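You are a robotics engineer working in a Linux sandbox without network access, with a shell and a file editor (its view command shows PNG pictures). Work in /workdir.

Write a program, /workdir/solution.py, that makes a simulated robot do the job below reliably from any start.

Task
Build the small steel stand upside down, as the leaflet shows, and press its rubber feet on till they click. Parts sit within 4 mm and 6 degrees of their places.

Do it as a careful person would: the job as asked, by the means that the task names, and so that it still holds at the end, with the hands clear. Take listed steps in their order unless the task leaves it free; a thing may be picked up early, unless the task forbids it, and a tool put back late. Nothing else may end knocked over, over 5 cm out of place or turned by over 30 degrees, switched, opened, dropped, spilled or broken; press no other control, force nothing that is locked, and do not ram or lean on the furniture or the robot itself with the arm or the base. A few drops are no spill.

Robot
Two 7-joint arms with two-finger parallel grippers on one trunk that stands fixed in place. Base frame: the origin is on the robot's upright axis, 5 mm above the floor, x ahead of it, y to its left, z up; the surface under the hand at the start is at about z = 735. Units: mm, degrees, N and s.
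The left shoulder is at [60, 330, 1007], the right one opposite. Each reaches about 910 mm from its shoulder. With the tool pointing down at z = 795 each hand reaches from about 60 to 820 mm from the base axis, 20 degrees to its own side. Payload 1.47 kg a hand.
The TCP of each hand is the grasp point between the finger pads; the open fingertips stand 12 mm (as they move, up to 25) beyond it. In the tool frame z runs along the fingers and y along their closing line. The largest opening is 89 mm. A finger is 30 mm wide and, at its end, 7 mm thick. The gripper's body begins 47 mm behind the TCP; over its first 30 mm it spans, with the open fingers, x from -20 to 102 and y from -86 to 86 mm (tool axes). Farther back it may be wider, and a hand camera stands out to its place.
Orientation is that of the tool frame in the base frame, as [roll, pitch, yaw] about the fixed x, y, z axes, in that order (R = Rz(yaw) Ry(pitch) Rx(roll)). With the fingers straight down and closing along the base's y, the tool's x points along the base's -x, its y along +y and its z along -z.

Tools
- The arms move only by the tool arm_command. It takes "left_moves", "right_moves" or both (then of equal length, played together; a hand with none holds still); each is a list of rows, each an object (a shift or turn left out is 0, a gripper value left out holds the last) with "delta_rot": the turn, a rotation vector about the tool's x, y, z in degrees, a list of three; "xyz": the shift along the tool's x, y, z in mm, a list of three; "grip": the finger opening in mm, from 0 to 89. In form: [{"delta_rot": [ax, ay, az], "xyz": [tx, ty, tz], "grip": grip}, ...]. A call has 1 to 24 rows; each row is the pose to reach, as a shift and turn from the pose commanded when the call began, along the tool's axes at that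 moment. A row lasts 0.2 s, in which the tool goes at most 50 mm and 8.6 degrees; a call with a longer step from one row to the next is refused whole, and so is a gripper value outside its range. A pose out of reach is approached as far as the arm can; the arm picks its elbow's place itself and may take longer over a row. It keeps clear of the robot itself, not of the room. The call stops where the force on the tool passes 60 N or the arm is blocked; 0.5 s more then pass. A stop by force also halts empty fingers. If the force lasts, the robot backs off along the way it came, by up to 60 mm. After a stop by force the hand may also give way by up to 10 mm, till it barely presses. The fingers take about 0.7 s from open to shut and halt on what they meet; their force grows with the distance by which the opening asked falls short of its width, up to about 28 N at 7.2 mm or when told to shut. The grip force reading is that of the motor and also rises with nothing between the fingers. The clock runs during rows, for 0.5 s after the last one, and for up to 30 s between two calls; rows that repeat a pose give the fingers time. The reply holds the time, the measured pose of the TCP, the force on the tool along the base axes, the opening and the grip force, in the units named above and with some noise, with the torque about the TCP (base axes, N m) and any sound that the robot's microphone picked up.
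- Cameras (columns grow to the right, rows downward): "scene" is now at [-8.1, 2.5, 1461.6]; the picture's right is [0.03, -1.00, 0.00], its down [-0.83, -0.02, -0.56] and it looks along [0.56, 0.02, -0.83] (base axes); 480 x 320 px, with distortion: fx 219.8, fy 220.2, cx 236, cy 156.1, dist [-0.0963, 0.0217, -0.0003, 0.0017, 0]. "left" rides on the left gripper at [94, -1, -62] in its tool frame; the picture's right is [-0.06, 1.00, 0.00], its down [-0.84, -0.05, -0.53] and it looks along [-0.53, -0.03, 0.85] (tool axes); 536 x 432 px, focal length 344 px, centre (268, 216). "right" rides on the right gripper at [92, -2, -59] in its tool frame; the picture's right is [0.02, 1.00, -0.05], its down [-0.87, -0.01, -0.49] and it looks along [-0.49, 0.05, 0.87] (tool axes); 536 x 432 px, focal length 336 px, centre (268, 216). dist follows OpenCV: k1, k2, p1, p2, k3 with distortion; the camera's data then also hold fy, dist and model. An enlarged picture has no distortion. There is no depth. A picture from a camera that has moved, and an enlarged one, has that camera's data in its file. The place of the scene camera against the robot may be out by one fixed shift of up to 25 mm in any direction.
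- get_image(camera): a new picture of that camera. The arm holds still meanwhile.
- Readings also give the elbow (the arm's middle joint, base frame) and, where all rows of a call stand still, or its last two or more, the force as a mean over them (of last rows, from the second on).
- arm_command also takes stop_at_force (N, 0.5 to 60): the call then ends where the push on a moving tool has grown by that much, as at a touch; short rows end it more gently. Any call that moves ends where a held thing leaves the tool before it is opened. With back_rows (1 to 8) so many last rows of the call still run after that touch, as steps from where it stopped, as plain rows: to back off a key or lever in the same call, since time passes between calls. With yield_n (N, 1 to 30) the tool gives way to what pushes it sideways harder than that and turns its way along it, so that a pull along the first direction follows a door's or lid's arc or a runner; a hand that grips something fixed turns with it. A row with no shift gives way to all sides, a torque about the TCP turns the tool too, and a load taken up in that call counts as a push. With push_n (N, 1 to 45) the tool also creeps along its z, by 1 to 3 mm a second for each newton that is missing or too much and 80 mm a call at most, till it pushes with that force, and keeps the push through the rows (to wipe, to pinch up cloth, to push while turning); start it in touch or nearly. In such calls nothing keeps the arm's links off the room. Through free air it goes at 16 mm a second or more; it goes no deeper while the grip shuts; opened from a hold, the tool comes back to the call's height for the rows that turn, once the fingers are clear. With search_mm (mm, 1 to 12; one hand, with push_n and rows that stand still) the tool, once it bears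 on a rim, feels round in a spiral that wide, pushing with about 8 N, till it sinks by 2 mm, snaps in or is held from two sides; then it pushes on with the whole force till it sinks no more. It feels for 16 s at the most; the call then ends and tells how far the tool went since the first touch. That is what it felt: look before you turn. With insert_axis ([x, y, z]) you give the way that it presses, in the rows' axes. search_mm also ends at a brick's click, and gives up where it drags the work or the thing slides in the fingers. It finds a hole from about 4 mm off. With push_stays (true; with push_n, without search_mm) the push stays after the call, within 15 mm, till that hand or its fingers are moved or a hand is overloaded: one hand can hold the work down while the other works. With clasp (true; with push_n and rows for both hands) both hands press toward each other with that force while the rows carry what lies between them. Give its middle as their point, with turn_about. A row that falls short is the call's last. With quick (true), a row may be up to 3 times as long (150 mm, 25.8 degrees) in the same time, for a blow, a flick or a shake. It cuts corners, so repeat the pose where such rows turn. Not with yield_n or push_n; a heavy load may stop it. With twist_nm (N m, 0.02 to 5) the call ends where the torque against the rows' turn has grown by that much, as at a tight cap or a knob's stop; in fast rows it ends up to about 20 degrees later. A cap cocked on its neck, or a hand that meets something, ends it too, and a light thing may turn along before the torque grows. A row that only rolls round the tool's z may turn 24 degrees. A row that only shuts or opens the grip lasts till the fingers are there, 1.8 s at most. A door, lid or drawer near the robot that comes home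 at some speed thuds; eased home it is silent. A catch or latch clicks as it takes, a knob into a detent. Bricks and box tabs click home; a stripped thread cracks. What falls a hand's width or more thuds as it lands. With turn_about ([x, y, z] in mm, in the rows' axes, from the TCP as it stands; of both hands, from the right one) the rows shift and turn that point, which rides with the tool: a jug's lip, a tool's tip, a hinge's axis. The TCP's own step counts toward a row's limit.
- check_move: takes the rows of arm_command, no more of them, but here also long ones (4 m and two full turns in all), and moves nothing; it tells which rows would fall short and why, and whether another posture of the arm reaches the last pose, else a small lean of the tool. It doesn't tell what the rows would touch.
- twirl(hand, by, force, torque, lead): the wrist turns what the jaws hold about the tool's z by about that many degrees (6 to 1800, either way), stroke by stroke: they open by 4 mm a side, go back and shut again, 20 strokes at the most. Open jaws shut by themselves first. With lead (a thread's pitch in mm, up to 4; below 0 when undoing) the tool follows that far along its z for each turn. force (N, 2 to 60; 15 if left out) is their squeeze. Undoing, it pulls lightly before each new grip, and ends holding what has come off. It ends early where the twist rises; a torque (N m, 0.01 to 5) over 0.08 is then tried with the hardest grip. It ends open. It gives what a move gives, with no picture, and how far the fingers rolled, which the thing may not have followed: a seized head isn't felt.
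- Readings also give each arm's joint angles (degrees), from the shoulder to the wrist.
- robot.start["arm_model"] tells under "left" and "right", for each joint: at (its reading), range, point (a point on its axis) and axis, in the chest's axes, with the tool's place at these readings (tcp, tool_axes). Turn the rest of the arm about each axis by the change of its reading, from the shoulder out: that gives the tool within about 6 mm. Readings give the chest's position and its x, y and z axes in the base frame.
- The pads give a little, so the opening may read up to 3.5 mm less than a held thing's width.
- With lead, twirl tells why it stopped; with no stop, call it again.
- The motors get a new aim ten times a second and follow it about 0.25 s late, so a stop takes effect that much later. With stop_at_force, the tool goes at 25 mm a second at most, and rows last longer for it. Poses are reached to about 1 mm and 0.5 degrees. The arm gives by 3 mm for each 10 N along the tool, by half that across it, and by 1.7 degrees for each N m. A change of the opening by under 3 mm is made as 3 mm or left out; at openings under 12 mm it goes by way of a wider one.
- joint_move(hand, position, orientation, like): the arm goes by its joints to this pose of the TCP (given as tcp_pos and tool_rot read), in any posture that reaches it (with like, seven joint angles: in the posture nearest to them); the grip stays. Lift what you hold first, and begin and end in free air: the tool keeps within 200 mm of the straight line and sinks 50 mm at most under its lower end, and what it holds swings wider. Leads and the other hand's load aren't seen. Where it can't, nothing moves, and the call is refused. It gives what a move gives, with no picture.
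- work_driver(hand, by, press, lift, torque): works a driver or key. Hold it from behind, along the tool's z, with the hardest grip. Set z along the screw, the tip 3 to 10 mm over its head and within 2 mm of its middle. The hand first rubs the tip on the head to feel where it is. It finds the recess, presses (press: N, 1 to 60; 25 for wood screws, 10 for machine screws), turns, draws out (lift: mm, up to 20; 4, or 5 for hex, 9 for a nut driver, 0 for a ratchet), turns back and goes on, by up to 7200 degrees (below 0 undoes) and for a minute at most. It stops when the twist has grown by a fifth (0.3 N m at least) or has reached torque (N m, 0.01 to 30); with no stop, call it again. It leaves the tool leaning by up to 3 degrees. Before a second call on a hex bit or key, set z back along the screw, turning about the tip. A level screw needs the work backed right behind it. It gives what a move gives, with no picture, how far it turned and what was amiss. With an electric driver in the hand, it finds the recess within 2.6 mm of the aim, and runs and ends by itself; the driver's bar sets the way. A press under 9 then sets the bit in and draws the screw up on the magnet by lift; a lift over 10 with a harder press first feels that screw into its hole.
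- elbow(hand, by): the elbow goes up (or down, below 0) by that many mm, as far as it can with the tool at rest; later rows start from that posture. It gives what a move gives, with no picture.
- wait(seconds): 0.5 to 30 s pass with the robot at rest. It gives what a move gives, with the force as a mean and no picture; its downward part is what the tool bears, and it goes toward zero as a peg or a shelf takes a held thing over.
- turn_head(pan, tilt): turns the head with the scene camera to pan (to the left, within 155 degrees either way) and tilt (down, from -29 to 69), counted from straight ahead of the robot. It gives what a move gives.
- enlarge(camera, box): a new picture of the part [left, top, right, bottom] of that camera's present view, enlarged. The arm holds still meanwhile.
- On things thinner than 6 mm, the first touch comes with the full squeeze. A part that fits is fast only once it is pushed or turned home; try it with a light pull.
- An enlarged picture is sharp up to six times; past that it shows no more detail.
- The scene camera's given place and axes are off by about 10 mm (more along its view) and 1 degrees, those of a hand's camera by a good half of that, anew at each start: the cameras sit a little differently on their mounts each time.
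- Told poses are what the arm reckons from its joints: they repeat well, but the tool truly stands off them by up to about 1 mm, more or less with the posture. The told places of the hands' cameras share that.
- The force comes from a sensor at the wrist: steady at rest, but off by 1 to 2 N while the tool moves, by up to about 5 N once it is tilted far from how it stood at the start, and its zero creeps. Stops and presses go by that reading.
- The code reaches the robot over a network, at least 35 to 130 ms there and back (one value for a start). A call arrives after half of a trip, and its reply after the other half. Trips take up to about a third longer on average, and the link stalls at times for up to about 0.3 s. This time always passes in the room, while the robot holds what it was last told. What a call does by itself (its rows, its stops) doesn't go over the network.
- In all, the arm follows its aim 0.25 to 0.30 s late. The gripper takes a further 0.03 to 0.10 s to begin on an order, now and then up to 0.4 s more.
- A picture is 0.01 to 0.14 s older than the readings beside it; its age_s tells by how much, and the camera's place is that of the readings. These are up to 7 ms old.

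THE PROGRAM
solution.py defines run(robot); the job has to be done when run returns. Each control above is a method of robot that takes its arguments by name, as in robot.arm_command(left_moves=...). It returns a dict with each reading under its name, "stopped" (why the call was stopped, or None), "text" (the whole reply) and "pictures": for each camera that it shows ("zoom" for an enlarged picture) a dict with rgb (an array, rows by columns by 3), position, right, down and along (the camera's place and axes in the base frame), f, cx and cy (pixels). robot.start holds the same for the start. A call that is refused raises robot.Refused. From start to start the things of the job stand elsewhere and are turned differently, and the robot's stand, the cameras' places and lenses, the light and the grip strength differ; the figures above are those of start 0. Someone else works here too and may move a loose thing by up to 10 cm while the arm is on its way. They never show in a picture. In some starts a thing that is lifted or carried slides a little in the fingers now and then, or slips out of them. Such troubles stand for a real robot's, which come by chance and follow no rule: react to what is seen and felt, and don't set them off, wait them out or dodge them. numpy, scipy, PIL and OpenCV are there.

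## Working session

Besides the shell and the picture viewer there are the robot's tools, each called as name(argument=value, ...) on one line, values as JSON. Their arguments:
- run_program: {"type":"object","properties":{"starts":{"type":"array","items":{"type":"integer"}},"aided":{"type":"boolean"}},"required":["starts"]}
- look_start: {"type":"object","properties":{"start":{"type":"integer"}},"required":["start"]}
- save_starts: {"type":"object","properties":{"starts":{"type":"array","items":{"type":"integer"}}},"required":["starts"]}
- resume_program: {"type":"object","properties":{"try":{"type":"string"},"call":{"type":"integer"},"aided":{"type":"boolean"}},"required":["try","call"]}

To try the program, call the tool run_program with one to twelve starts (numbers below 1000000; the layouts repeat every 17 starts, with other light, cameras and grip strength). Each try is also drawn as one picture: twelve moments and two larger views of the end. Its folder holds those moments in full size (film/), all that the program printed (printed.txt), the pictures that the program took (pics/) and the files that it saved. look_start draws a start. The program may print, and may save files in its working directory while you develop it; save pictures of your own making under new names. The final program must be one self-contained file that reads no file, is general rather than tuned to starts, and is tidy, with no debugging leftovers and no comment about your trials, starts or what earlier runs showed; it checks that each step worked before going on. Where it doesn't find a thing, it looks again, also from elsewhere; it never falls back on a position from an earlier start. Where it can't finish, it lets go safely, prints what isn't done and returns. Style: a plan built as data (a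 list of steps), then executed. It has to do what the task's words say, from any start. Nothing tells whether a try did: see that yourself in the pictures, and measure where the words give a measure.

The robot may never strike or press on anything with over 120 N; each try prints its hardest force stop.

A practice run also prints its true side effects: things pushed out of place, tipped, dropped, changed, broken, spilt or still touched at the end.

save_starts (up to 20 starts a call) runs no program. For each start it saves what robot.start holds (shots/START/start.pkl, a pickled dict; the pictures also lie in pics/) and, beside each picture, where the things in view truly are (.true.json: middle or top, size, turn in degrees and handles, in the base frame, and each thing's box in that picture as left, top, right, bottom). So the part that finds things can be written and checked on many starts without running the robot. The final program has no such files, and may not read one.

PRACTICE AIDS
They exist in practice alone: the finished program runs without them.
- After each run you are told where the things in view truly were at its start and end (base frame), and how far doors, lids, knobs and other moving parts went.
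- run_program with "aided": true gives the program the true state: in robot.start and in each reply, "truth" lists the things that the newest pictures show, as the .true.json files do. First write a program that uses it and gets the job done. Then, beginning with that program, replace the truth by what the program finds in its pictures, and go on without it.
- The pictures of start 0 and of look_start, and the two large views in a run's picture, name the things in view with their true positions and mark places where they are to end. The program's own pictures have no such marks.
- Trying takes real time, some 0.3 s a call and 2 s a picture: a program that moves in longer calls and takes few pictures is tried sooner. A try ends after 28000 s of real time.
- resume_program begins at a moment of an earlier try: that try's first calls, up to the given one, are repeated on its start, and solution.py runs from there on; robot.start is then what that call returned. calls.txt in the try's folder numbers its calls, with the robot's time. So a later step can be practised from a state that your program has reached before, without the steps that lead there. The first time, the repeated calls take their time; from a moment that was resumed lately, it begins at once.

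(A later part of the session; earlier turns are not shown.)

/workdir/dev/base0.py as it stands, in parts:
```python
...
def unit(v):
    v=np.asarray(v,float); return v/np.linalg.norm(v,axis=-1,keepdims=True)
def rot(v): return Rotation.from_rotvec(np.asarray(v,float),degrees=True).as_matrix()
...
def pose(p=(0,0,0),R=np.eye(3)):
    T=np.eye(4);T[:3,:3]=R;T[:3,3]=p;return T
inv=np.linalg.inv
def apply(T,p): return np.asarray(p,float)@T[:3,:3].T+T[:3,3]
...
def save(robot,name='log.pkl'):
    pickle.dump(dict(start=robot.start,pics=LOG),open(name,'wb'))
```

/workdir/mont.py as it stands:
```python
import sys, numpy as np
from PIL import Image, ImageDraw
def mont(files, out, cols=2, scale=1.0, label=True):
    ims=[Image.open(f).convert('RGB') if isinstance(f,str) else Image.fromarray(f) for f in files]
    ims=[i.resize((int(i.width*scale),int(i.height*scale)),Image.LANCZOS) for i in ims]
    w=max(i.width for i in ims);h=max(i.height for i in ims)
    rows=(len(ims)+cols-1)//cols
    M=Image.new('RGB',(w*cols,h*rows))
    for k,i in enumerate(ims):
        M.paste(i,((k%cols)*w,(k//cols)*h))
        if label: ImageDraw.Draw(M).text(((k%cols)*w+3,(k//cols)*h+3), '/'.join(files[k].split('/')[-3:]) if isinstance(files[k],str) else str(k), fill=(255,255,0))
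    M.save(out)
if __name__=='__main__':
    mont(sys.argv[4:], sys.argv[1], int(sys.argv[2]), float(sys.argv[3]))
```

run_program(starts=[0], aided=true)

```text
start 0: the program ran to its end; ended at 65 s after 99 calls; force stops 0; side effects: none; picture: runs/004_start0/film.png
truly, at the start (base frame, mm): stand leg middle [476.0, 253.0, 827.0], turned 97.0 degrees; square sleeve middle [620.0, 58.0, 766.0], turned 97.0 degrees; stand leg middle [544.0, -341.0, 827.0], turned 97.0 degrees; square sleeve middle [636.0, -199.0, 766.0], turned -162.0 degrees; stand leg middle [620.0, -332.0, 827.0], turned 97.0 degrees; square sleeve middle [361.0, -294.0, 766.0], turned 81.0 degrees; stand leg middle [551.0, 261.0, 827.0], turned 97.0 degrees; square sleeve middle [267.0, 248.0, 766.0], turned -166.0 degrees; long rail middle [429.0, 120.0, 753.0], turned 14.0 degrees; long rail middle [441.0, 178.0, 753.0], turned -165.0 degrees; short rail middle [504.0, -247.0, 753.0], turned 32.0 degrees; short rail middle [301.0, -140.0, 753.0], turned -84.0 degrees; rubber foot middle [431.0, 309.0, 756.0], turned 108.0 degrees; rubber foot middle [335.0, -396.0, 756.0], turned 90.0 degrees; rubber foot middle [367.0, 278.0, 756.0], turned -152.0 degrees; stand frame middle [463.0, -49.0, 765.0], turned -83.0 degrees
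truly, at the end (base frame, mm): stand leg middle [476.0, 253.0, 827.0], turned 97.0 degrees; square sleeve middle [620.0, 58.0, 766.0], turned 97.0 degrees; stand leg middle [544.0, -341.0, 827.0], turned 97.0 degrees; square sleeve middle [636.0, -199.0, 766.0], turned -162.0 degrees; stand leg middle [620.0, -332.0, 827.0], turned 97.0 degrees; square sleeve middle [361.0, -294.0, 766.0], turned 81.0 degrees; stand leg middle [551.0, 261.0, 827.0], turned 97.0 degrees; square sleeve middle [267.0, 248.0, 766.0], turned -166.0 degrees; long rail middle [429.0, 120.0, 753.0], turned 14.0 degrees; long rail middle [441.0, 178.0, 753.0], turned -165.0 degrees; short rail middle [504.0, -247.0, 753.0], turned 32.0 degrees; short rail middle [301.0, -140.0, 753.0], turned -84.0 degrees; rubber foot middle [431.0, 309.0, 756.0], turned 108.0 degrees; rubber foot middle [335.0, -396.0, 756.0], turned 90.0 degrees; rubber foot middle [599.0, -381.0, 756.0], turned -70.0 degrees; rubber foot middle [367.0, 278.0, 756.0], turned -152.0 degrees
  -0.71 -0.66] [ 0.17 -0.1  -0.1 ] q [ 50 -22 -58 124   6  58 -70] F [-0.3 -1.1 -0.4] open 88.7 
go right t=52.2 real=1.1 n=7 at [ 420.5 -200.6 1050.3] err [ 0.5 -0.6  0.3] [ 0.1 -0.1  0.2] q [ 54 -22 -29 122 -11  78 -61] F [ 0.1 -0.3  0.6] open 88.7 
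go right t=52.9 real=0.4 n=1 at [ 420.3 -200.2 1050.1] err [ 0.3 -0.2  0.1] [0.1 0.1 0. ] q [ 54 -22 -29 122 -10  78 -61] F [0.1 0.1 0.4] open 88.7 

go right t=53.9 real=0.5 n=1 at [ 420.3 -200.2 1050.1] err [ 0.3 -0.2  0.1] [0.1 0.1 0. ] q [ 54 -22 -29 122 -10  78 -61] F [0.  0.2 0.4] open 59.9 

go right t=54.9 real=0.5 n=1 at [ 420.3 -200.2 1050.1] err [ 0.3 -0.2  0.1] [0.1 0.1 0. ] q [ 54 -22 -29 122 -10  78 -61] F [0.  0.1 0.3] open 44.8 

go right t=55.9 real=0.5 n=1 at [ 420.3 -200.2 1050.1] err [ 0.3 -0.2  0.1] [0.1 0.1 0. ] q [ 54 -22 -29 122 -10  78 -61] F [0.1 0.2 0.4] open 30.1 

go right t=56.9 real=0.5 n=1 at [ 420.3 -200.2 1050.1] err [ 0.3 -0.2  0.1] [0.1 0.1 0. ] q [ 54 -22 -29 122 -10  78 -61] F [0.  0.2 0.3] open 20.0 
taken
go right t=58.0 real=0.6 n=1 at [ 420.3 -200.2 1050.1] err [ 0.3 -0.2  0.1] [0.1 0.1 0. ] q [ 54 -22 -29 122 -10  78 -61] F [0.  0.  0.3] open 0.0 

go right t=58.8 real=0.5 n=1 at [ 420.3 -200.2 1050.1] err [ 0.1 -0.4 -0.1] [0.1 0.1 0. ] q [ 54 -22 -29 122 -10  78 -61] F [0.  0.2 0.3] open 0.0 
go right t=59.6 real=0.5 n=1 at [ 420.3 -200.2 1050.1] err [-0.1 -0.6 -0.3] [0.1 0.1 0. ] q [ 54 -22 -29 122 -10  78 -61] F [0.  0.1 0.4] open 0.0 
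go right t=60.3 real=0.5 n=1 at [ 420.3 -200.2 1050.1] err [-0.3 -0.8 -0.5] [0.1 0.1 0. ] q [ 54 -22 -29 122 -10  78 -61] F [0.  0.1 0.3] open 0.0 
go right t=61.1 real=0.5 n=1 at [ 421.3 -198.9 1051. ] err [ 0.2  0.  -0.1] [0.1 0.1 0. ] q [ 54 -21 -29 122 -10  78 -61] F [-0.1  0.  -0.2] open 0.0 
go right t=61.9 real=0.5 n=1 at [ 421.3 -199.  1050.9] err [0.4 0.1 0. ] [0.1 0.1 0. ] q [ 54 -22 -29 122 -10  78 -61] F [-0.1 -0.1 -0.1] open 0.0 
go right t=62.6 real=0.5 n=1 at [ 421.3 -199.  1051. ] err [0.6 0.3 0.3] [0.1 0.1 0. ] q [ 54 -22 -29 122 -10  78 -61] F [ 0.1 -0.2 -0.1] open 0.0 
go right t=63.4 real=0.5 n=1 at [ 420.2 -200.2 1049.7] err [ 0.  -0.4 -0.5] [0.1 0.1 0. ] q [ 54 -22 -29 122 -10  78 -61] F [-0.1  0.1  0. ] open 0.0 
go right t=64.2 real=0.7 n=1 at [ 421.3 -199.  1051.1] err [ 0.1 -0.2 -0.1] [0.1 0.1 0. ] q [ 54 -21 -29 122 -10  78 -61] F [-0.2  0.2  0.3] open 0.0 
go right t=64.9 real=0.5 n=1 at [ 420.1 -200.2 1050.1] err [-0.1 -0.4 -0.1] [0.1 0.1 0. ] q [ 56 -22 -30 122 -11  78 -60] F [-0.2 -0.2  0.2] open 0.0
```

```bash
cd /workdir; ls runs runs/*_start0 | head -30; cat $(ls -d runs/* | tail -1)/printed.txt
```

```text
runs:
002_start0
004_start0

runs/002_start0:
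calls.txt
film
film.png
pics
printed.txt
solution.py

runs/004_start0:
calls.txt
film
film.png
log.pkl
pics
printed.txt
solution.py
/workdir/runs/004_start0 ['.link', 'solution.py', 'printed.txt', 'pics']
go right t=1.2 real=0.7 n=3 at [391.4 -66.  990.9] err [ 0.06 -0.65 -0.47] [ 0.1 -0.1  0. ] q [  29  -10    9  124    2   66 -143] F [-0.2 -0.3  0.2] open 88.7 
taken dict_keys(['stopped', 'text', 'taken', 'truth', 'pictures'])
go right t=2.8 real=0.7 n=4 at [ 493.6  -65.4 1001.5] err [-0.12 -0.05  1.06] [ 0.  -0.1  0.3] q [  22   27    5   75    9  101 -153] F [-0.6  0.3  0.8] open 88.7 
go right t=6.1 real=1.6 n=12 at [ 4.301e+02 -8.000e-01  9.652e+02] err [ 0.4  -0.23 -0.1 ] [ 0.07 -0.19  0.  ] q [ 35   5   6 112  -1  64 -68] F [-0.4 -0.5  0.3] open 88.7 
go right t=9.5 real=1.7 n=13 at [413.2 -70.1 996.7] err [-0.13 -0.77 -0.17] [-0.13 -0.11  0.2 ] q [ 25 -26  11 148  14  28 -15] F [-0.2  0.   0.7] open 88.7 
go right t=11.7 real=1.1 n=6 at [550.3  45.5 965.8] err [-0.09 -0.18  0.69] [ 0.28 -0.03  0.05] q [ 33  54  15  36 -11 106   1] F [0.1 0.3 0.5] open 88.7 
go right t=14.7 real=1.4 n=11 at [519.5 -65.3 965.3] err [-0.14 -0.61  0.  ] [ 0.24  0.21 -0.1 ] q [ 24  12   6 103  -1  66  61] F [ 0.  -0.3  0.2] open 88.7 
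go right t=17.5 real=1.3 n=10 at [ 473.6  -82.8 1000.4] err [-0.08 -0.17  0.03] [ 0.08 -0.11  0.12] q [ 31   7   4 102  -8  78 136] F [ 0.1  0.2 -0.1] open 88.7 
go right t=20.3 real=1.4 n=10 at [ 386.  -295.9  905.3] err [ 0.08 -0.15 -0.17] [0.27 0.07 0.2 ] q [ 27 -25 -20 150 -10  54  44] F [ 0.3 -0.3  0.3] open 88.7 
go right t=24.0 real=2.0 n=15 at [ 326.6 -332.1  897.9] err [ 0.22 -0.03 -0.11] [ 0.13 -0.17  0.05] q [ 28 -70 -60 170 -33  54 -52] F [0.  0.  0.3] open 88.7 
go right t=27.4 real=1.8 n=14 at [ 322.9 -249.4  894.9] err [ 0.27  0.02 -0.  ] [ 0.  -0.  -0.2] q [ 65 -43 -36 160 -42  67 -61] F [-0.6  0.   0.1] open 88.7 
go right t=28.6 real=0.7 n=3 at [ 295.9 -351.8  884.4] err [-0.73 -0.38 -0.5 ] [ 0.13 -0.03 -0.07] q [ 46 -65 -40 170 -52  76 -76] F [-0.3  0.4  0.1] open 88.7 
go right t=31.6 real=1.6 n=12 at [ 312.9 -414.3  894.5] err [ 0.68 -0.74 -0.24] [ 0.22 -0.02 -0.07] q [ 27 -69 -61 161 -40  66 -54] F [-0.2 -0.1 -0.2] open 88.7 
go right t=34.4 real=1.5 n=7 at [ 288.9 -104.3  918. ] err [ 0.47 -1.52 -0.54] [0.2 0.  0.1] q [ 76 -30 -30 150 -17  58 -31] F [-0.3  0.3  0.5] open 88.7 
go right t=38.2 real=2.0 n=12 at [ 338.3 -127.8  918.7] err [ 0.08 -0.37  0.16] [ 0.   0.1 -0. ] q [ 58 -22 -21 146  -9  56  44] F [-0.4 -0.3 -0.2] open 88.7 
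go right t=40.1 real=0.9 n=5 at [ 399.7 -250.4 1050. ] err [-0.3 -0.4  0. ] [ 0.   0.1 -0. ] q [ 51 -30 -29 127 -14  80  27] F [-0.1 -0.3  0.1] open 88.7 
go right t=43.7 real=1.9 n=15 at [ 515.5 -252.9 1002.7] err [-0.22  0.08 -0.12] [-0.08 -0.11  0.13] q [ 64  -1 -44 113 -22  72 -73] F [-0.5  0.  -0.3] open 88.7 
go right t=46.2 real=1.3 n=9 at [ 505.6 -333.  1026.2] err [0.12 0.27 0.66] [-0.   0.   0.4] q [  72  -17  -65  114  -16   74 -137] F [-0.2  0.1 -0.2] open 88.7 
go right t=50.0 real=1.9 n=15 at [ 514.3 -366.8 1025.1] err [-0.7  -0.71 -0.66] [ 0.17 -0.1  -0.1 ] q [ 50 -22 -58 124   6  58 -70] F [-0.3 -1.1 -0.4] open 88.7 
go right t=52.2 real=1.1 n=7 at [ 420.5 -200.6 1050.3] err [ 0.5 -0.6  0.3] [ 0.1 -0.1  0.2] q [ 54 -22 -29 122 -11  78 -61] F [ 0.1 -0.3  0.6] open 88.7 
go right t=52.9 real=0.4 n=1 at [ 420.3 -200.2 1050.1] err [ 0.3 -0.2  0.1] [0.1 0.1 0. ] q [ 54 -22 -29 122 -10  78 -61] F [0.1 0.1 0.4] open 88.7 

go right t=53.9 real=0.5 n=1 at [ 420.3 -200.2 1050.1] err [ 0.3 -0.2  0.1] [0.1 0.1 0. ] q [ 54 -22 -29 122 -10  78 -61] F [0.  0.2 0.4] open 59.9 

go right t=54.9 real=0.5 n=1 at [ 420.3 -200.2 1050.1] err [ 0.3 -0.2  0.1] [0.1 0.1 0. ] q [ 54 -22 -29 122 -10  78 -61] F [0.  0.1 0.3] open 44.8 

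go right t=55.9 real=0.5 n=1 at [ 420.3 -200.2 1050.1] err [ 0.3 -0.2  0.1] [0.1 0.1 0. ] q [ 54 -22 -29 122 -10  78 -61] F [0.1 0.2 0.4] open 30.1 

go right t=56.9 real=0.5 n=1 at [ 420.3 -200.2 1050.1] err [ 0.3 -0.2  0.1] [0.1 0.1 0. ] q [ 54 -22 -29 122 -10  78 -61] F [0.  0.2 0.3] open 20.0 
taken
go right t=58.0 real=0.6 n=1 at [ 420.3 -200.2 1050.1] err [ 0.3 -0.2  0.1] [0.1 0.1 0. ] q [ 54 -22 -29 122 -10  78 -61] F [0.  0.  0.3] open 0.0 

go right t=58.8 real=0.5 n=1 at [ 420.3 -200.2 1050.1] err [ 0.1 -0.4 -0.1] [0.1 0.1 0. ] q [ 54 -22 -29 122 -10  78 -61] F [0.  0.2 0.3] open 0.0 
go right t=59.6 real=0.5 n=1 at [ 420.3 -200.2 1050.1] err [-0.1 -0.6 -0.3] [0.1 0.1 0. ] q [ 54 -22 -29 122 -10  78 -61] F [0.  0.1 0.4] open 0.0 
go right t=60.3 real=0.5 n=1 at [ 420.3 -200.2 1050.1] err [-0.3 -0.8 -0.5] [0.1 0.1 0. ] q [ 54 -22 -29 122 -10  78 -61] F [0.  0.1 0.3] open 0.0 
go right t=61.1 real=0.5 n=1 at [ 421.3 -198.9 1051. ] err [ 0.2  0.  -0.1] [0.1 0.1 0. ] q [ 54 -21 -29 122 -10  78 -61] F [-0.1  0.  -0.2] open 0.0 
go right t=61.9 real=0.5 n=1 at [ 421.3 -199.  1050.9] err [0.4 0.1 0. ] [0.1 0.1 0. ] q [ 54 -22 -29 122 -10  78 -61] F [-0.1 -0.1 -0.1] open 0.0 
go right t=62.6 real=0.5 n=1 at [ 421.3 -199.  1051. ] err [0.6 0.3 0.3] [0.1 0.1 0. ] q [ 54 -22 -29 122 -10  78 -61] F [ 0.1 -0.2 -0.1] open 0.0 
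go right t=63.4 real=0.5 n=1 at [ 420.2 -200.2 1049.7] err [ 0.  -0.4 -0.5] [0.1 0.1 0. ] q [ 54 -22 -29 122 -10  78 -61] F [-0.1  0.1  0. ] open 0.0 
go right t=64.2 real=0.7 n=1 at [ 421.3 -199.  1051.1] err [ 0.1 -0.2 -0.1] [0.1 0.1 0. ] q [ 54 -21 -29 122 -10  78 -61] F [-0.2  0.2  0.3] open 0.0 
go right t=64.9 real=0.5 n=1 at [ 420.1 -200.2 1050.1] err [-0.1 -0.4 -0.1] [0.1 0.1 0. ] q [ 56 -22 -30 122 -11  78 -60] F [-0.2 -0.2  0.2] open 0.0 
```

```bash
cd /workdir; cat > dev/show.py <<'EOF'
import sys,pickle; sys.path.insert(0,'/workdir')
from mont import mont
L=pickle.load(open(sys.argv[1]+'/log.pkl','rb'))['pics']
tags=sys.argv[5:]
mont([p['rgb'] for i,p in enumerate(L) if p['tag'] in tags or str(i) in tags], sys.argv[2], int(sys.argv[3]), float(sys.argv[4]))
EOF
python3 dev/show.py runs/004_start0 pics/m1.png 3 0.95 sleeve foot 1 2 13 18;python3 dev/show.py runs/004_start0 pics/m2.png 4 0.7 leg; python3 dev/show.py runs/004_start0 pics/m3.png 4 0.65 short fingers
```

```text
(no output)
```

View /workdir/pics/m1.png

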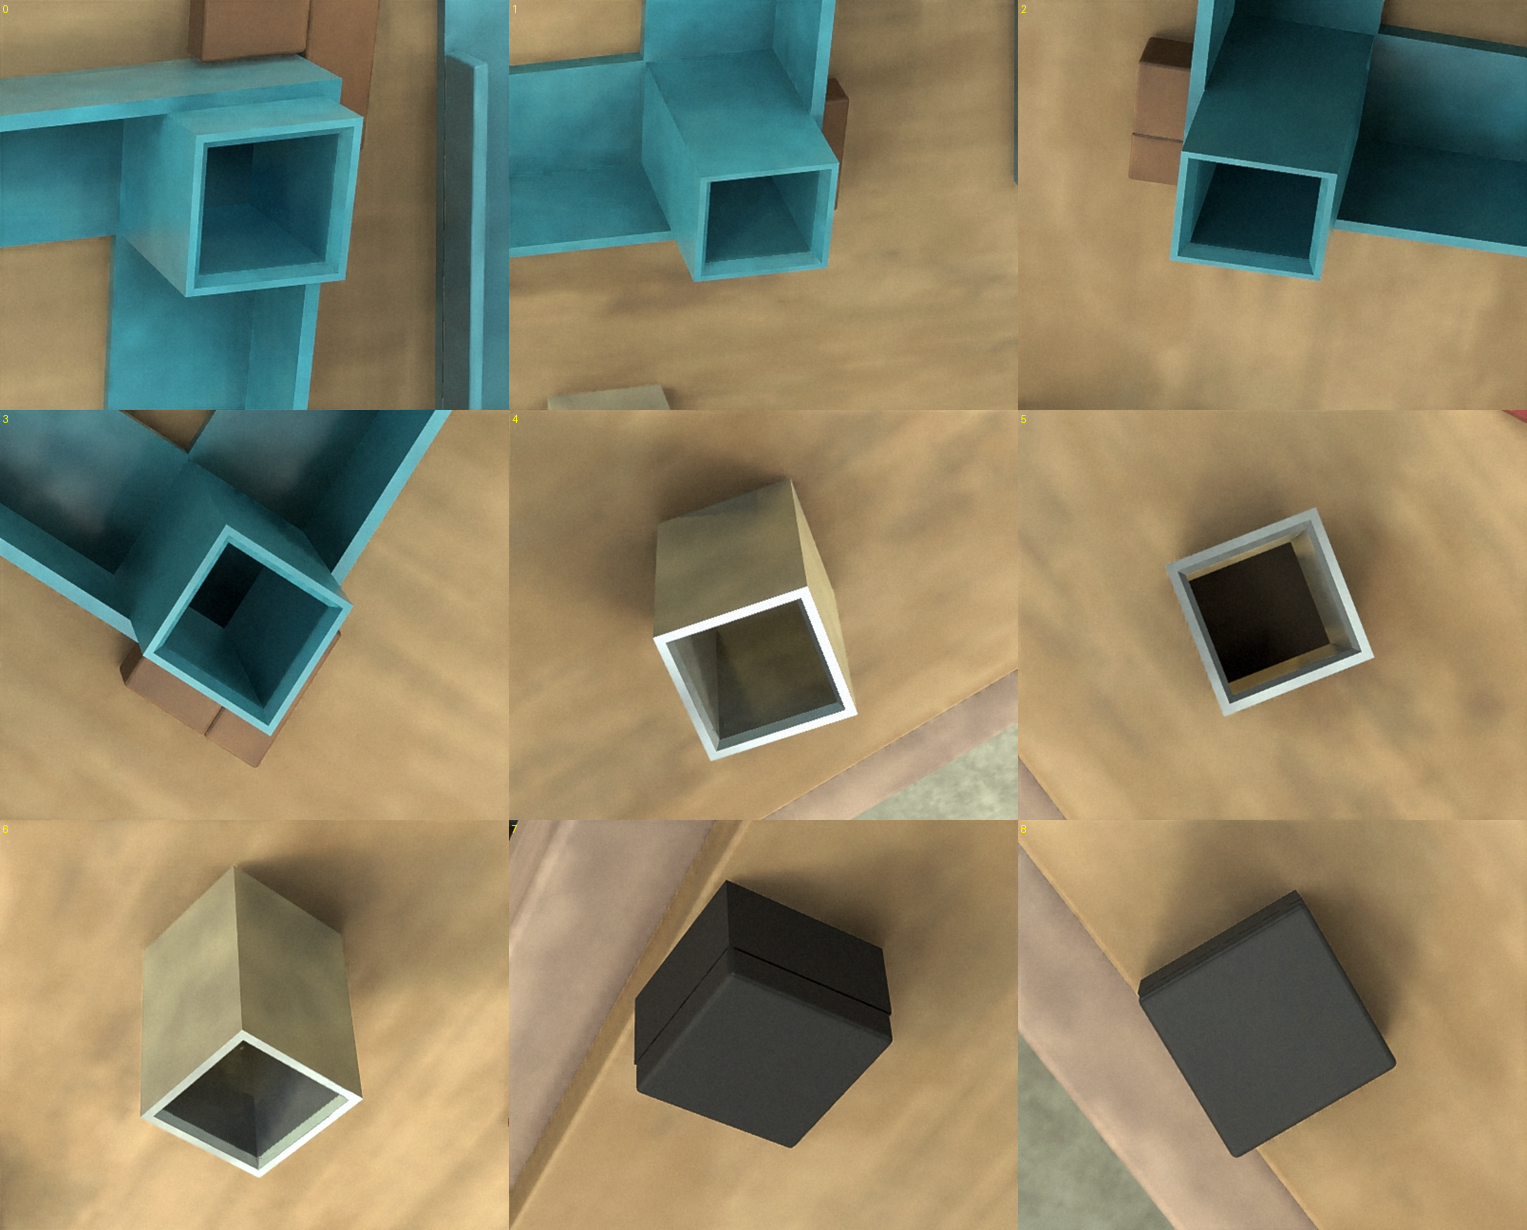

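View /workdir/pics/m2.png

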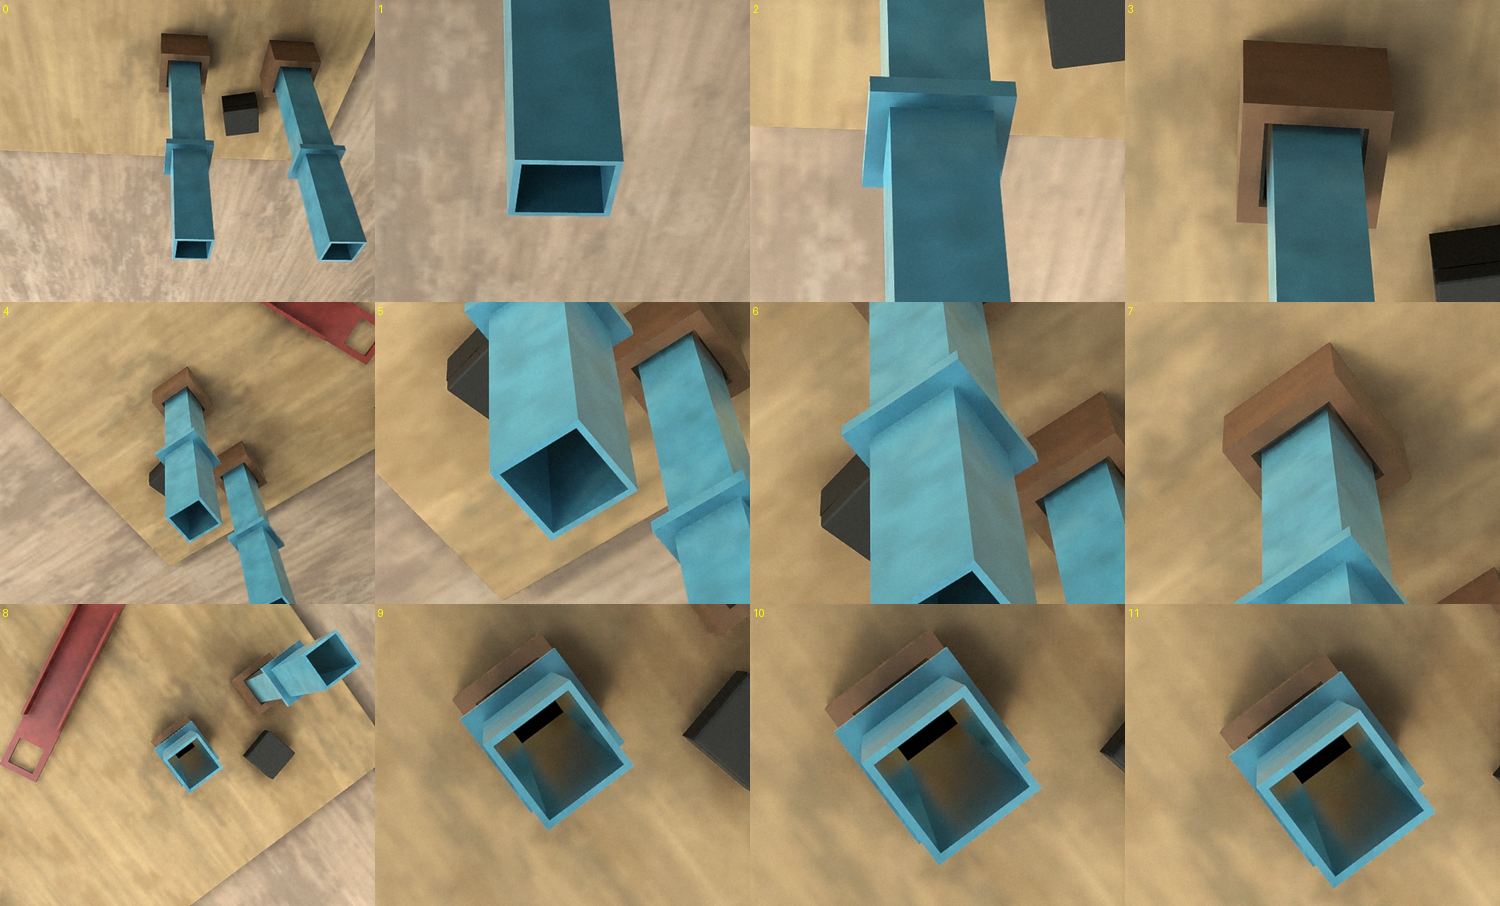

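View /workdir/pics/m3.png

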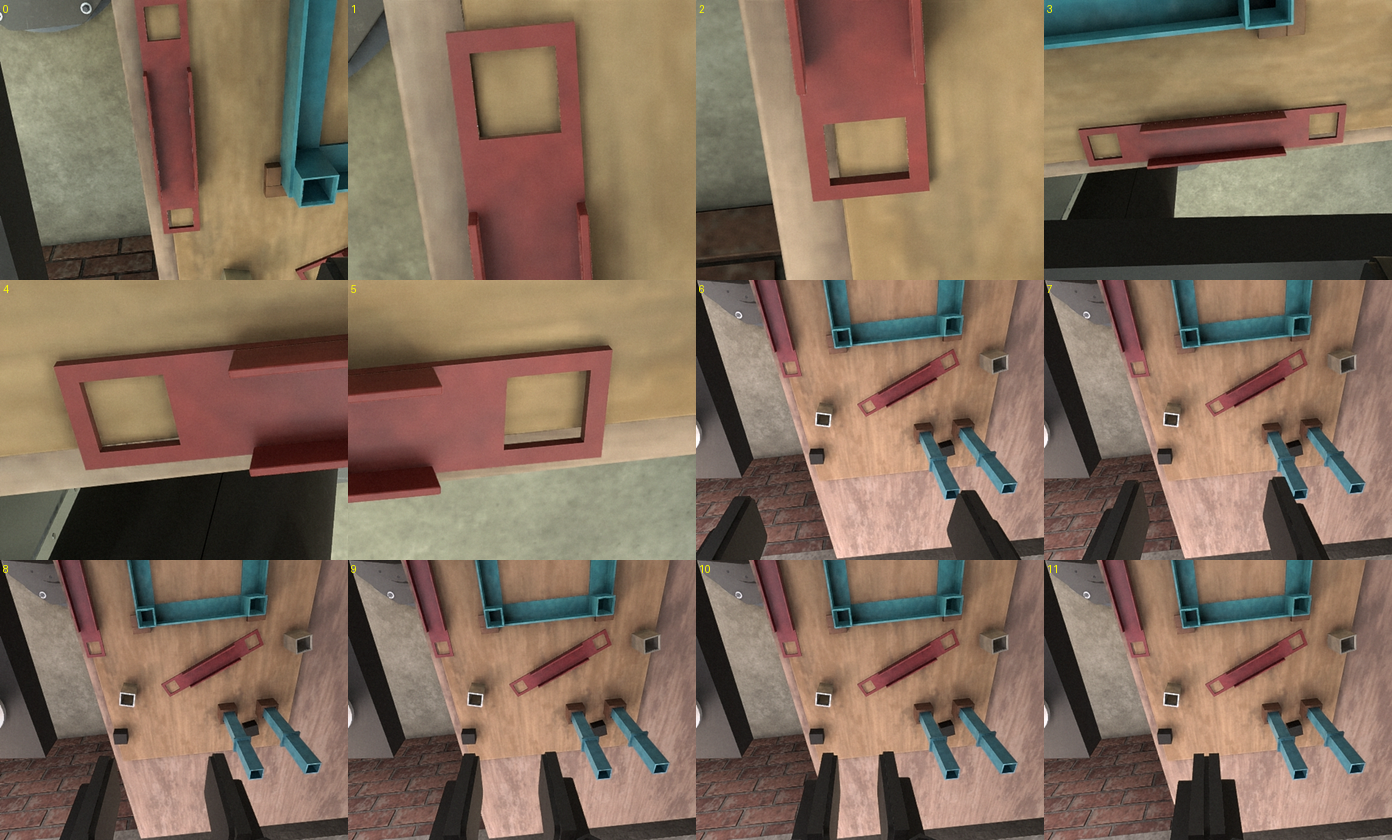

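```bash
cd /workdir/dev && cat > geo.py <<'EOF'
from base0 import *
from scipy.optimize import least_squares
import itertools, sys
sys.path.insert(0,'/workdir')
from mont import mont
np.set_printoptions(precision=3,suppress=True,linewidth=170)
def box(x0,x1,y0,y1,z0,z1): return [[min(x0,x1),min(y0,y1),z0],[max(x0,x1),max(y0,y1),z1]]
def ring(ox,oy,ix,iy,z0,z1,x=0,y=0):
    return [box(x+s*ix,x+s*ox,y-oy,y+oy,z0,z1) for s in(-1,1)]+[box(x-ix,x+ix,y+s*iy,y+s*oy,z0,z1) for s in(-1,1)]
def tube(o,i,z0,z1,x=0,y=0): return ring(o,o,i,i,z0,z1,x,y)
def inside(B,P): return ((P[...,None,:]>B[:,0])&(P[...,None,:]<B[:,1])).all(-1).any(-1)
def samples(B,step):
    idx=[];fr=[];ax=[]
    for k,(lo,hi) in enumerate(B):
        for a in range(3):
            n=max(1,int((hi[a]-lo[a])/step));b,c=(a+1)%3,(a+2)%3
            for u,v in itertools.product((0,1),(0,1)):
                f=np.zeros((n,3));f[:,a]=(np.arange(n)+.5)/n;f[:,b]=u;f[:,c]=v
                P=lo+f*(hi-lo);e=np.eye(3)*.02
                cnt=sum(inside(B,P+s*e[b]+t*e[c]).astype(int) for s in(-1,1) for t in(-1,1))
                ok=cnt==1
                idx+= [k]*ok.sum();fr+=list(f[ok]);ax+=[a]*ok.sum()
    return np.array(idx),np.array(fr),np.eye(3)[ax]
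def hidden(B,P,eye):
    d=eye-P;d=d/np.linalg.norm(d,axis=1,keepdims=True)+1e-12
    a=(B[None,:,0]-P[:,None])/d[:,None];b=(B[None,:,1]-P[:,None])/d[:,None]
    t0=np.maximum(np.minimum(a,b).max(-1),0);t1=np.maximum(a,b).min(-1)
    return (t1>t0+.01).any(1)
def told(p):
    R=np.array([p['right'],p['down'],p['along']]).T;u,_,v=np.linalg.svd(R);return pose(p['position'],u@v)
def proj(p,C,P):
    c=apply(inv(C),P);return c[:,:2]/c[:,2:]*p['f']+[p['cx']-OFF,p['cy']-OFF]
OFF=0.5
def small(x): return pose(x[:3],rot(x[3:6]))
def match(p,uv,nrm,reach):
    if 'img' not in p: p['img']=cv2.GaussianBlur(np.sqrt(p['rgb'].astype(np.float32))*16,(0,0),0.8)
    r=int(reach)+2;k=np.arange(-r,r+1)
    tan=nrm[:,::-1]*[1,-1]
    prof=0
    for t in(-1.5,0,1.5):
        g=(uv[:,None]+k[None,:,None]*nrm[:,None]+t*tan[:,None]).astype(np.float32)
        prof=prof+cv2.remap(p['img'],g[...,0],g[...,1],cv2.INTER_LINEAR,borderMode=cv2.BORDER_REPLICATE)/3
    G=np.linalg.norm(prof[:,2:]-prof[:,:-2],axis=-1)/2
    a,b,c=G[:,:-2],G[:,1:-1],G[:,2:];kk=k[2:-2]
    sc=np.where((b>=a)&(b>c),np.minimum(b,15)*np.exp(-(kk/reach)**2*1.5),0)
    j=sc.argmax(1);i=np.arange(len(j))
    a,b,c=a[i,j],b[i,j],c[i,j]
    off=kk[j]+.5*(a-c)/np.minimum(a-2*b+c,-1e-6)
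    return off,(sc[i,j]>0)&(b>3.5)
def solve(pics,model,x0,sig,reaches,step=1.5,out=None,cols=4,scale=.7):
    # model(x)->(boxes,T,[camera poses])
    x=np.array(x0,float);x0=x.copy();sig=np.array(sig,float)
    for reach in reaches:
        B,T,Cs=model(x);idx,fr,dr=samples(B,step);P=B[idx,0]+fr*(B[idx,1]-B[idx,0]);M=[]
        for p,C in zip(pics,Cs):
            uv=proj(p,C,apply(T,P));ok=(uv>4).all(1)&(uv<[531,427]).all(1)
            ok[ok]=~hidden(B,P[ok],apply(inv(T),C[:3,3]));s=np.flatnonzero(ok)
            if len(s)==0: M.append((s,np.zeros((0,2)),np.zeros((0,2)),1));continue
            t=unit(proj(p,C,apply(T,P[s]+dr[s]*.1))-uv[s]);n=t[:,::-1]*[1,-1]
            mmpx=np.median(apply(inv(C)@T,P[s])[:,2])/p['f']
            off,good=match(p,uv[s],n,max(1.5,reach/mmpx))
            M.append((s[good],(uv[s]+off[:,None]*n)[good],n[good],mmpx))
        def res(x,split=False):
            B,T,Cs=model(x);P=apply(T,B[idx,0]+fr*(B[idx,1]-B[idx,0]))
            r=[((proj(p,C,P[s])-q)*n).sum(1)*m for p,C,(s,q,n,m) in zip(pics,Cs,M)]
            if split: return r
            return np.concatenate(r)
        c=reach*.25
        for it in range(4):
            r=res(x);J=np.array([(res(x+np.eye(len(x))[i]*sig[i]*1e-4)-r)/1e-4 for i in range(len(x))]).T
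            w=1/(1+(r/c)**2)/(c*3)**2
            x=x-sig*np.linalg.solve(J.T@(J*w[:,None])+np.eye(len(x)),J.T@(w*r)+(x-x0)/sig)
    print('n',len(r),'median abs mm',np.median(abs(res(x))))
    if out:
        B,T,Cs=model(x);ims=[]
        P=B[idx,0]+fr*(B[idx,1]-B[idx,0])
        for p,C in list(zip(pics,Cs))[:12]:
            im=p['rgb'].copy();uv=proj(p,C,apply(T,P))[~hidden(B,P,apply(inv(T),C[:3,3]))]
            for u in uv: cv2.circle(im,tuple((u*16).round().astype(int)),16,(255,255,0),-1,cv2.LINE_AA,4)
            ims.append(im)
        mont(ims,out,cols,scale)
    return x
def frame_boxes(a,b,so,si,h,wo,wi,wh,fi,ft):
    B=[]
    for s in(-1,1):
        for t in(-1,1): B+=tube(so,si,ft,h,s*a,t*b)
    B+=ring(a+wo,b+wo,a+wi,b+wi,0,wh)+ring(a+wi,b+wi,a-fi,b-fi,0,ft)
    return np.array(B,float)
if __name__=='__main__':
    L=pickle.load(open('../runs/004_start0/log.pkl','rb'))['pics']
    pics=[p for p in L if p['tag']=='frame']
    mk=lambda pics:(lambda x:(frame_boxes(*x[12:22]),pose([463,-49,746.3],rot([0,0,-83]))@small(x[:6]),[told(p)@small(x[6:12]) for p in pics]))
    x=[0]*12+[106.5,78,12.6,11,38,14.4,12.2,24,12.6,2.4]
    x=solve(pics,mk(pics),x,[3,3,3,.1,.1,2,5,5,5,.5,.5,.5]+[.01]*10,[12,8,6,4,3,2],step=4,out='../pics/m1.png')
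    print(x)
    pics=[p for p in L if p['tag']=='corner']
    x=solve(pics,mk(pics),x,[3,3,3,1,1,2,5,5,5,.5,.5,.5]+[1]*10,[2,1.5,1,1,.7,.5,.3],out='../pics/m2.png')
    print(x)
    np.save('cal0.npy',x)
    # per-view offsets
    m=lambda y:(frame_boxes(*y[12:22]),pose([463,-49,746.3],rot([0,0,-83]))@small(y[:6]),[pose(y[22+6*(i//4):25+6*(i//4)])@told(p)@small(y[6:12])@small(np.r_[0,0,0,y[25+6*(i//4):28+6*(i//4)]]) for i,p in enumerate(pics)])
    y=solve(pics,m,np.r_[x,np.zeros(42)],[3,3,3,1,1,2,5,5,5,.5,.5,.5]+[1]*10+[.5,.5,.5,.1,.1,.1]*7,[.7,.5,.3,.2],out='../pics/m2.png')
    print(y[:22]);print(y[22:].reshape(-1,6))
EOF
time python3 geo.py
```

```text
n 6237 median abs mm 0.3839259236123841
[ -0.209   0.403  -0.272   0.043   0.022  -0.141   0.42   -2.343   4.43   -0.533   0.07   -0.33  106.5    77.998  12.601  10.997  38.     14.408  12.198  24.001  12.608
   2.4  ]
n 7536 median abs mm 0.050609083192774615
[ -0.143   0.337   0.527   0.066   0.057  -0.205   0.827  -1.228   7.856  -0.335  -0.01   -0.247 105.217  77.016  12.251  11.041  37.507  14.593  12.161  23.401  12.718
   2.722]
n 8064 median abs mm 0.02017886067938579
[ -0.195   0.257   0.975   0.018  -0.016  -0.246   0.896  -1.272   6.056  -0.38   -0.019  -0.223 105.669  77.359  12.309  11.099  37.657  14.668  12.216  23.501  12.77
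   2.732]
[[-0.226 -0.303 -0.413 -0.056  0.046 -0.037]
 [ 0.078 -0.108  0.157  0.078  0.038  0.03 ]
 [ 0.161 -0.028  0.152  0.016 -0.029 -0.02 ]
 [ 0.259  0.06  -0.3   -0.022 -0.004 -0.032]
 [ 0.069  0.087  0.054 -0.031 -0.012  0.027]
 [-0.11   0.15   0.373 -0.01   0.001  0.04 ]
 [-0.229  0.141 -0.036  0.023 -0.038 -0.006]]
real	0m6.870s
user	0m10.323s
sys	0m0.260s
```

View /workdir/pics/m2.png

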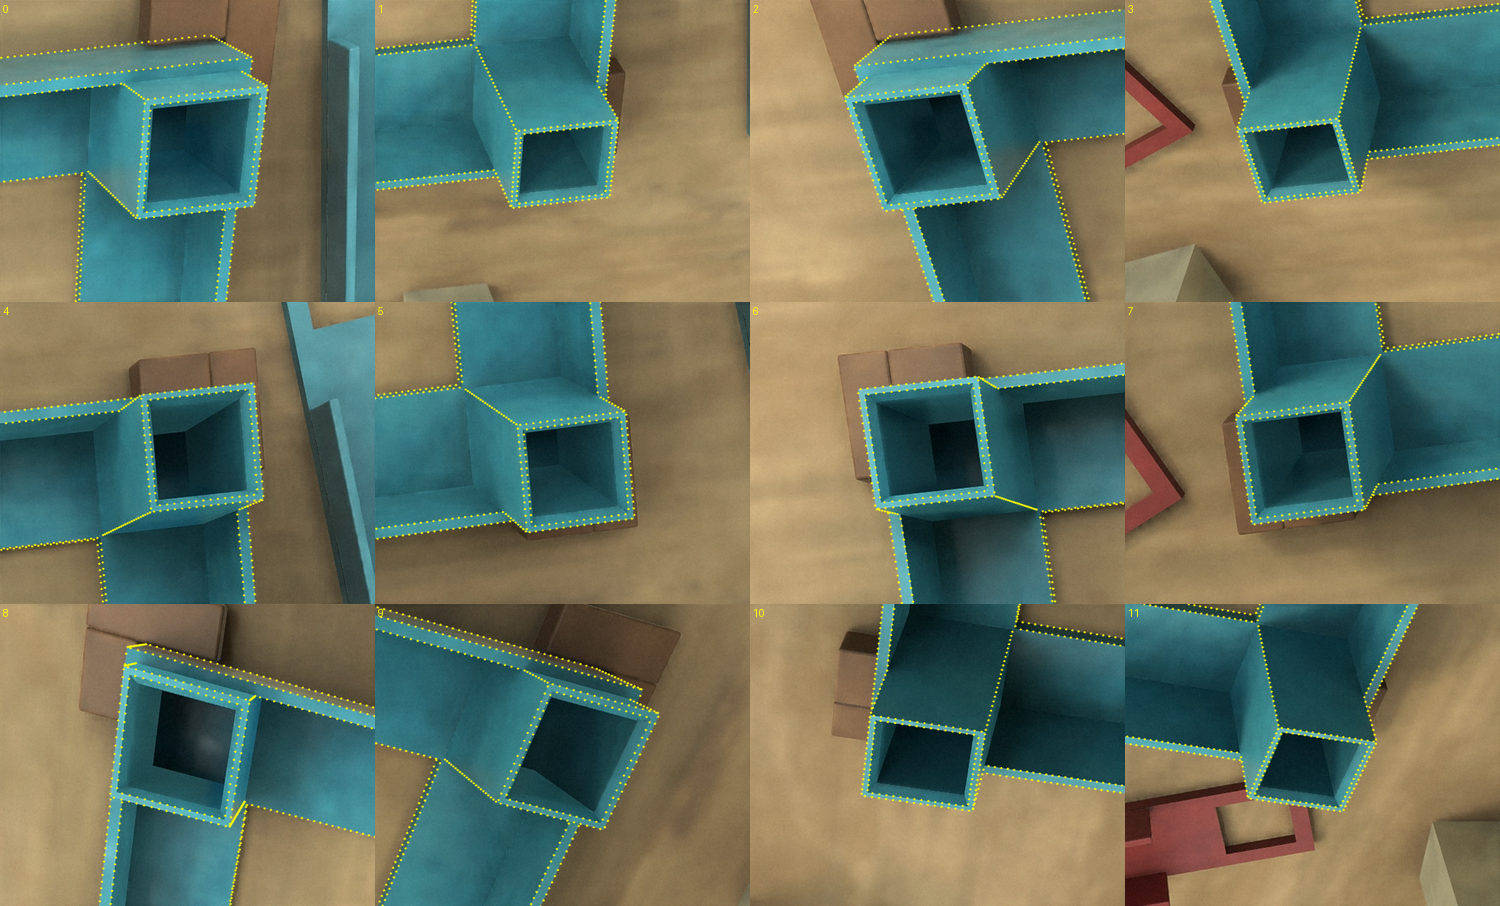

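```bash
cd /workdir/dev && cat > geo2.py <<'EOF'
from geo import *
import geo
L=pickle.load(open('../runs/004_start0/log.pkl','rb'))['pics']
x=np.load('cal0.npy');x[12:22]*=106.2/x[12];x[8]-=3
pics=[p for p in L if p['tag'] in('corner','frame')]
def m(y):
    geo.OFF=y[-1]
    return (frame_boxes(*y[12:22]),pose([463,-49,746.3],rot([0,0,-83]))@small(y[:6]),[pose(y[22+6*(i//5):25+6*(i//5)])@told(p)@small(y[6:12])@small(np.r_[0,0,0,y[25+6*(i//5):28+6*(i//5)]]) for i,p in enumerate(pics)])
y=solve(pics,m,np.r_[x,np.zeros(42),.5],[3,3,3,1,1,2,5,5,5,.5,.5,.5,.0001]+[1]*9+[.3,.3,.3,.05,.05,.05]*7+[1],[1.5,1,.7,.5,.3,.2])
print(y[:22],y[-1]);print(y[22:-1].reshape(-1,6));geo.OFF=.5
cal=small(y[6:12]);np.save('cal0b.npy',cal)
def part(tag,T0,boxes,d0,group,out,tilt=.01,extra=[]):
    pics=[p for p in L if p['tag']==tag];n=len(d0);k=(len(pics)+group-1)//group
    m=lambda y:(np.array(boxes(*y[6:6+n]),float),T0@small(y[:6]),[pose(y[6+n+3*(i//group):9+n+3*(i//group)])@told(p)@cal for i,p in enumerate(pics)])
    y=solve(pics,m,np.r_[np.zeros(6),d0,np.zeros(3*k)],[2,2,1,tilt,tilt,2]+[2]*n+[.3]*3*k,extra+[2,1.5,1,.7,.5,.3,.2],step=1,out=out,cols=4,scale=.6)
    print(tag,y[:6],y[6:6+n],y[6+n:])
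part('sleeve',pose([361,-294,746.3],rot([0,0,81])),lambda o,i,h:tube(o,i,0,h),[12.4,11,39],1,None)
part('foot',pose([335,-396,746.3],rot([0,0,90])),lambda o,h:[box(-o,o,-o,o,0,h)],[13.4,19.3],1,None)
part('leg',pose([544,-341,746.3],rot([0,0,97])),lambda o,i,h,c,c0,c1:tube(o,i,0,h)+tube(c,o,c0,c1),[10,8.5,161.3,13.5,100,103],4,'../pics/m1.png',1,[4,3])
def rail(a,w,e,hx,hy,t,fl,fi,fh):
    B=[box(-a+hx,a-hx,-hy,hy,0,t)]
    for s in(-1,1): B+=[box(-a-e,a+e,s*hy,s*w,0,t),box(s*(a+hx),s*(a+e),-hy,hy,0,t),box(-fl,fl,s*fi,s*w,t,fh)]
    return B
part('short',pose([301,-140,746.3],rot([0,0,-84])),rail,[77.7,15.2,15.2,10.6,10.6,2.7,48,12.8,13.4],3,'../pics/m2.png',.5,[4,3])
EOF
time python3 geo2.py; cd ..; python3 mont.py pics/m3.png 1 1 pics/m1.png pics/m2.png
```

```text
n 22944 median abs mm 0.11071723070434077
[ -0.183   0.306   0.72    0.019   0.016  -0.334   1.217  -1.605   4.811  -0.412  -0.083  -0.156 106.2    77.748  12.376  11.142  37.636  14.773  12.18   23.448  12.859
   2.322] 0.589860758730922
[[-0.073 -0.235 -0.262 -0.011  0.035 -0.024]
 [-0.138  0.34   0.316  0.002 -0.028  0.006]
 [ 0.031 -0.174 -0.084  0.023 -0.025 -0.033]
 [ 0.049  0.014 -0.352 -0.011  0.024 -0.011]
 [ 0.162 -0.005  0.197  0.008 -0.027  0.003]
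 [-0.097  0.174  0.335  0.001  0.     0.038]
 [ 0.067 -0.114 -0.151 -0.013  0.019  0.022]]
n 880 median abs mm 0.016006539779928834
sleeve [ 0.402  0.354  0.104  0.001 -0.    -0.   ] [12.384 10.882 38.978] [-0.035 -0.288  0.055 -0.19   0.149 -0.142  0.232  0.128  0.078]
n 344 median abs mm 0.011950714028784606
foot [ 0.41  -0.496 -0.064  0.001  0.     0.112] [13.271 18.606] [ 0.059  0.024 -0.048 -0.07  -0.034  0.054]
n 4520 median abs mm 0.06388824439034692
leg [ 0.244 -0.747  0.469 -0.012 -0.05  -0.458] [  9.521   8.18  160.487  13.302 101.524 101.546] [ 0.19  -0.01  -0.039 -0.281  0.024 -0.074  0.074 -0.021  0.071]
n 3470 median abs mm 0.04004870688612634
short [-0.967  0.326  0.281  0.047  0.045 -0.25 ] [77.843 15.2   15.197 10.311 10.321  2.828 49.13  12.947 13.029] [ 0.05   0.114 -0.085 -0.055 -0.136  0.059]
real	0m7.144s
user	0m10.895s
sys	0m0.196s
```

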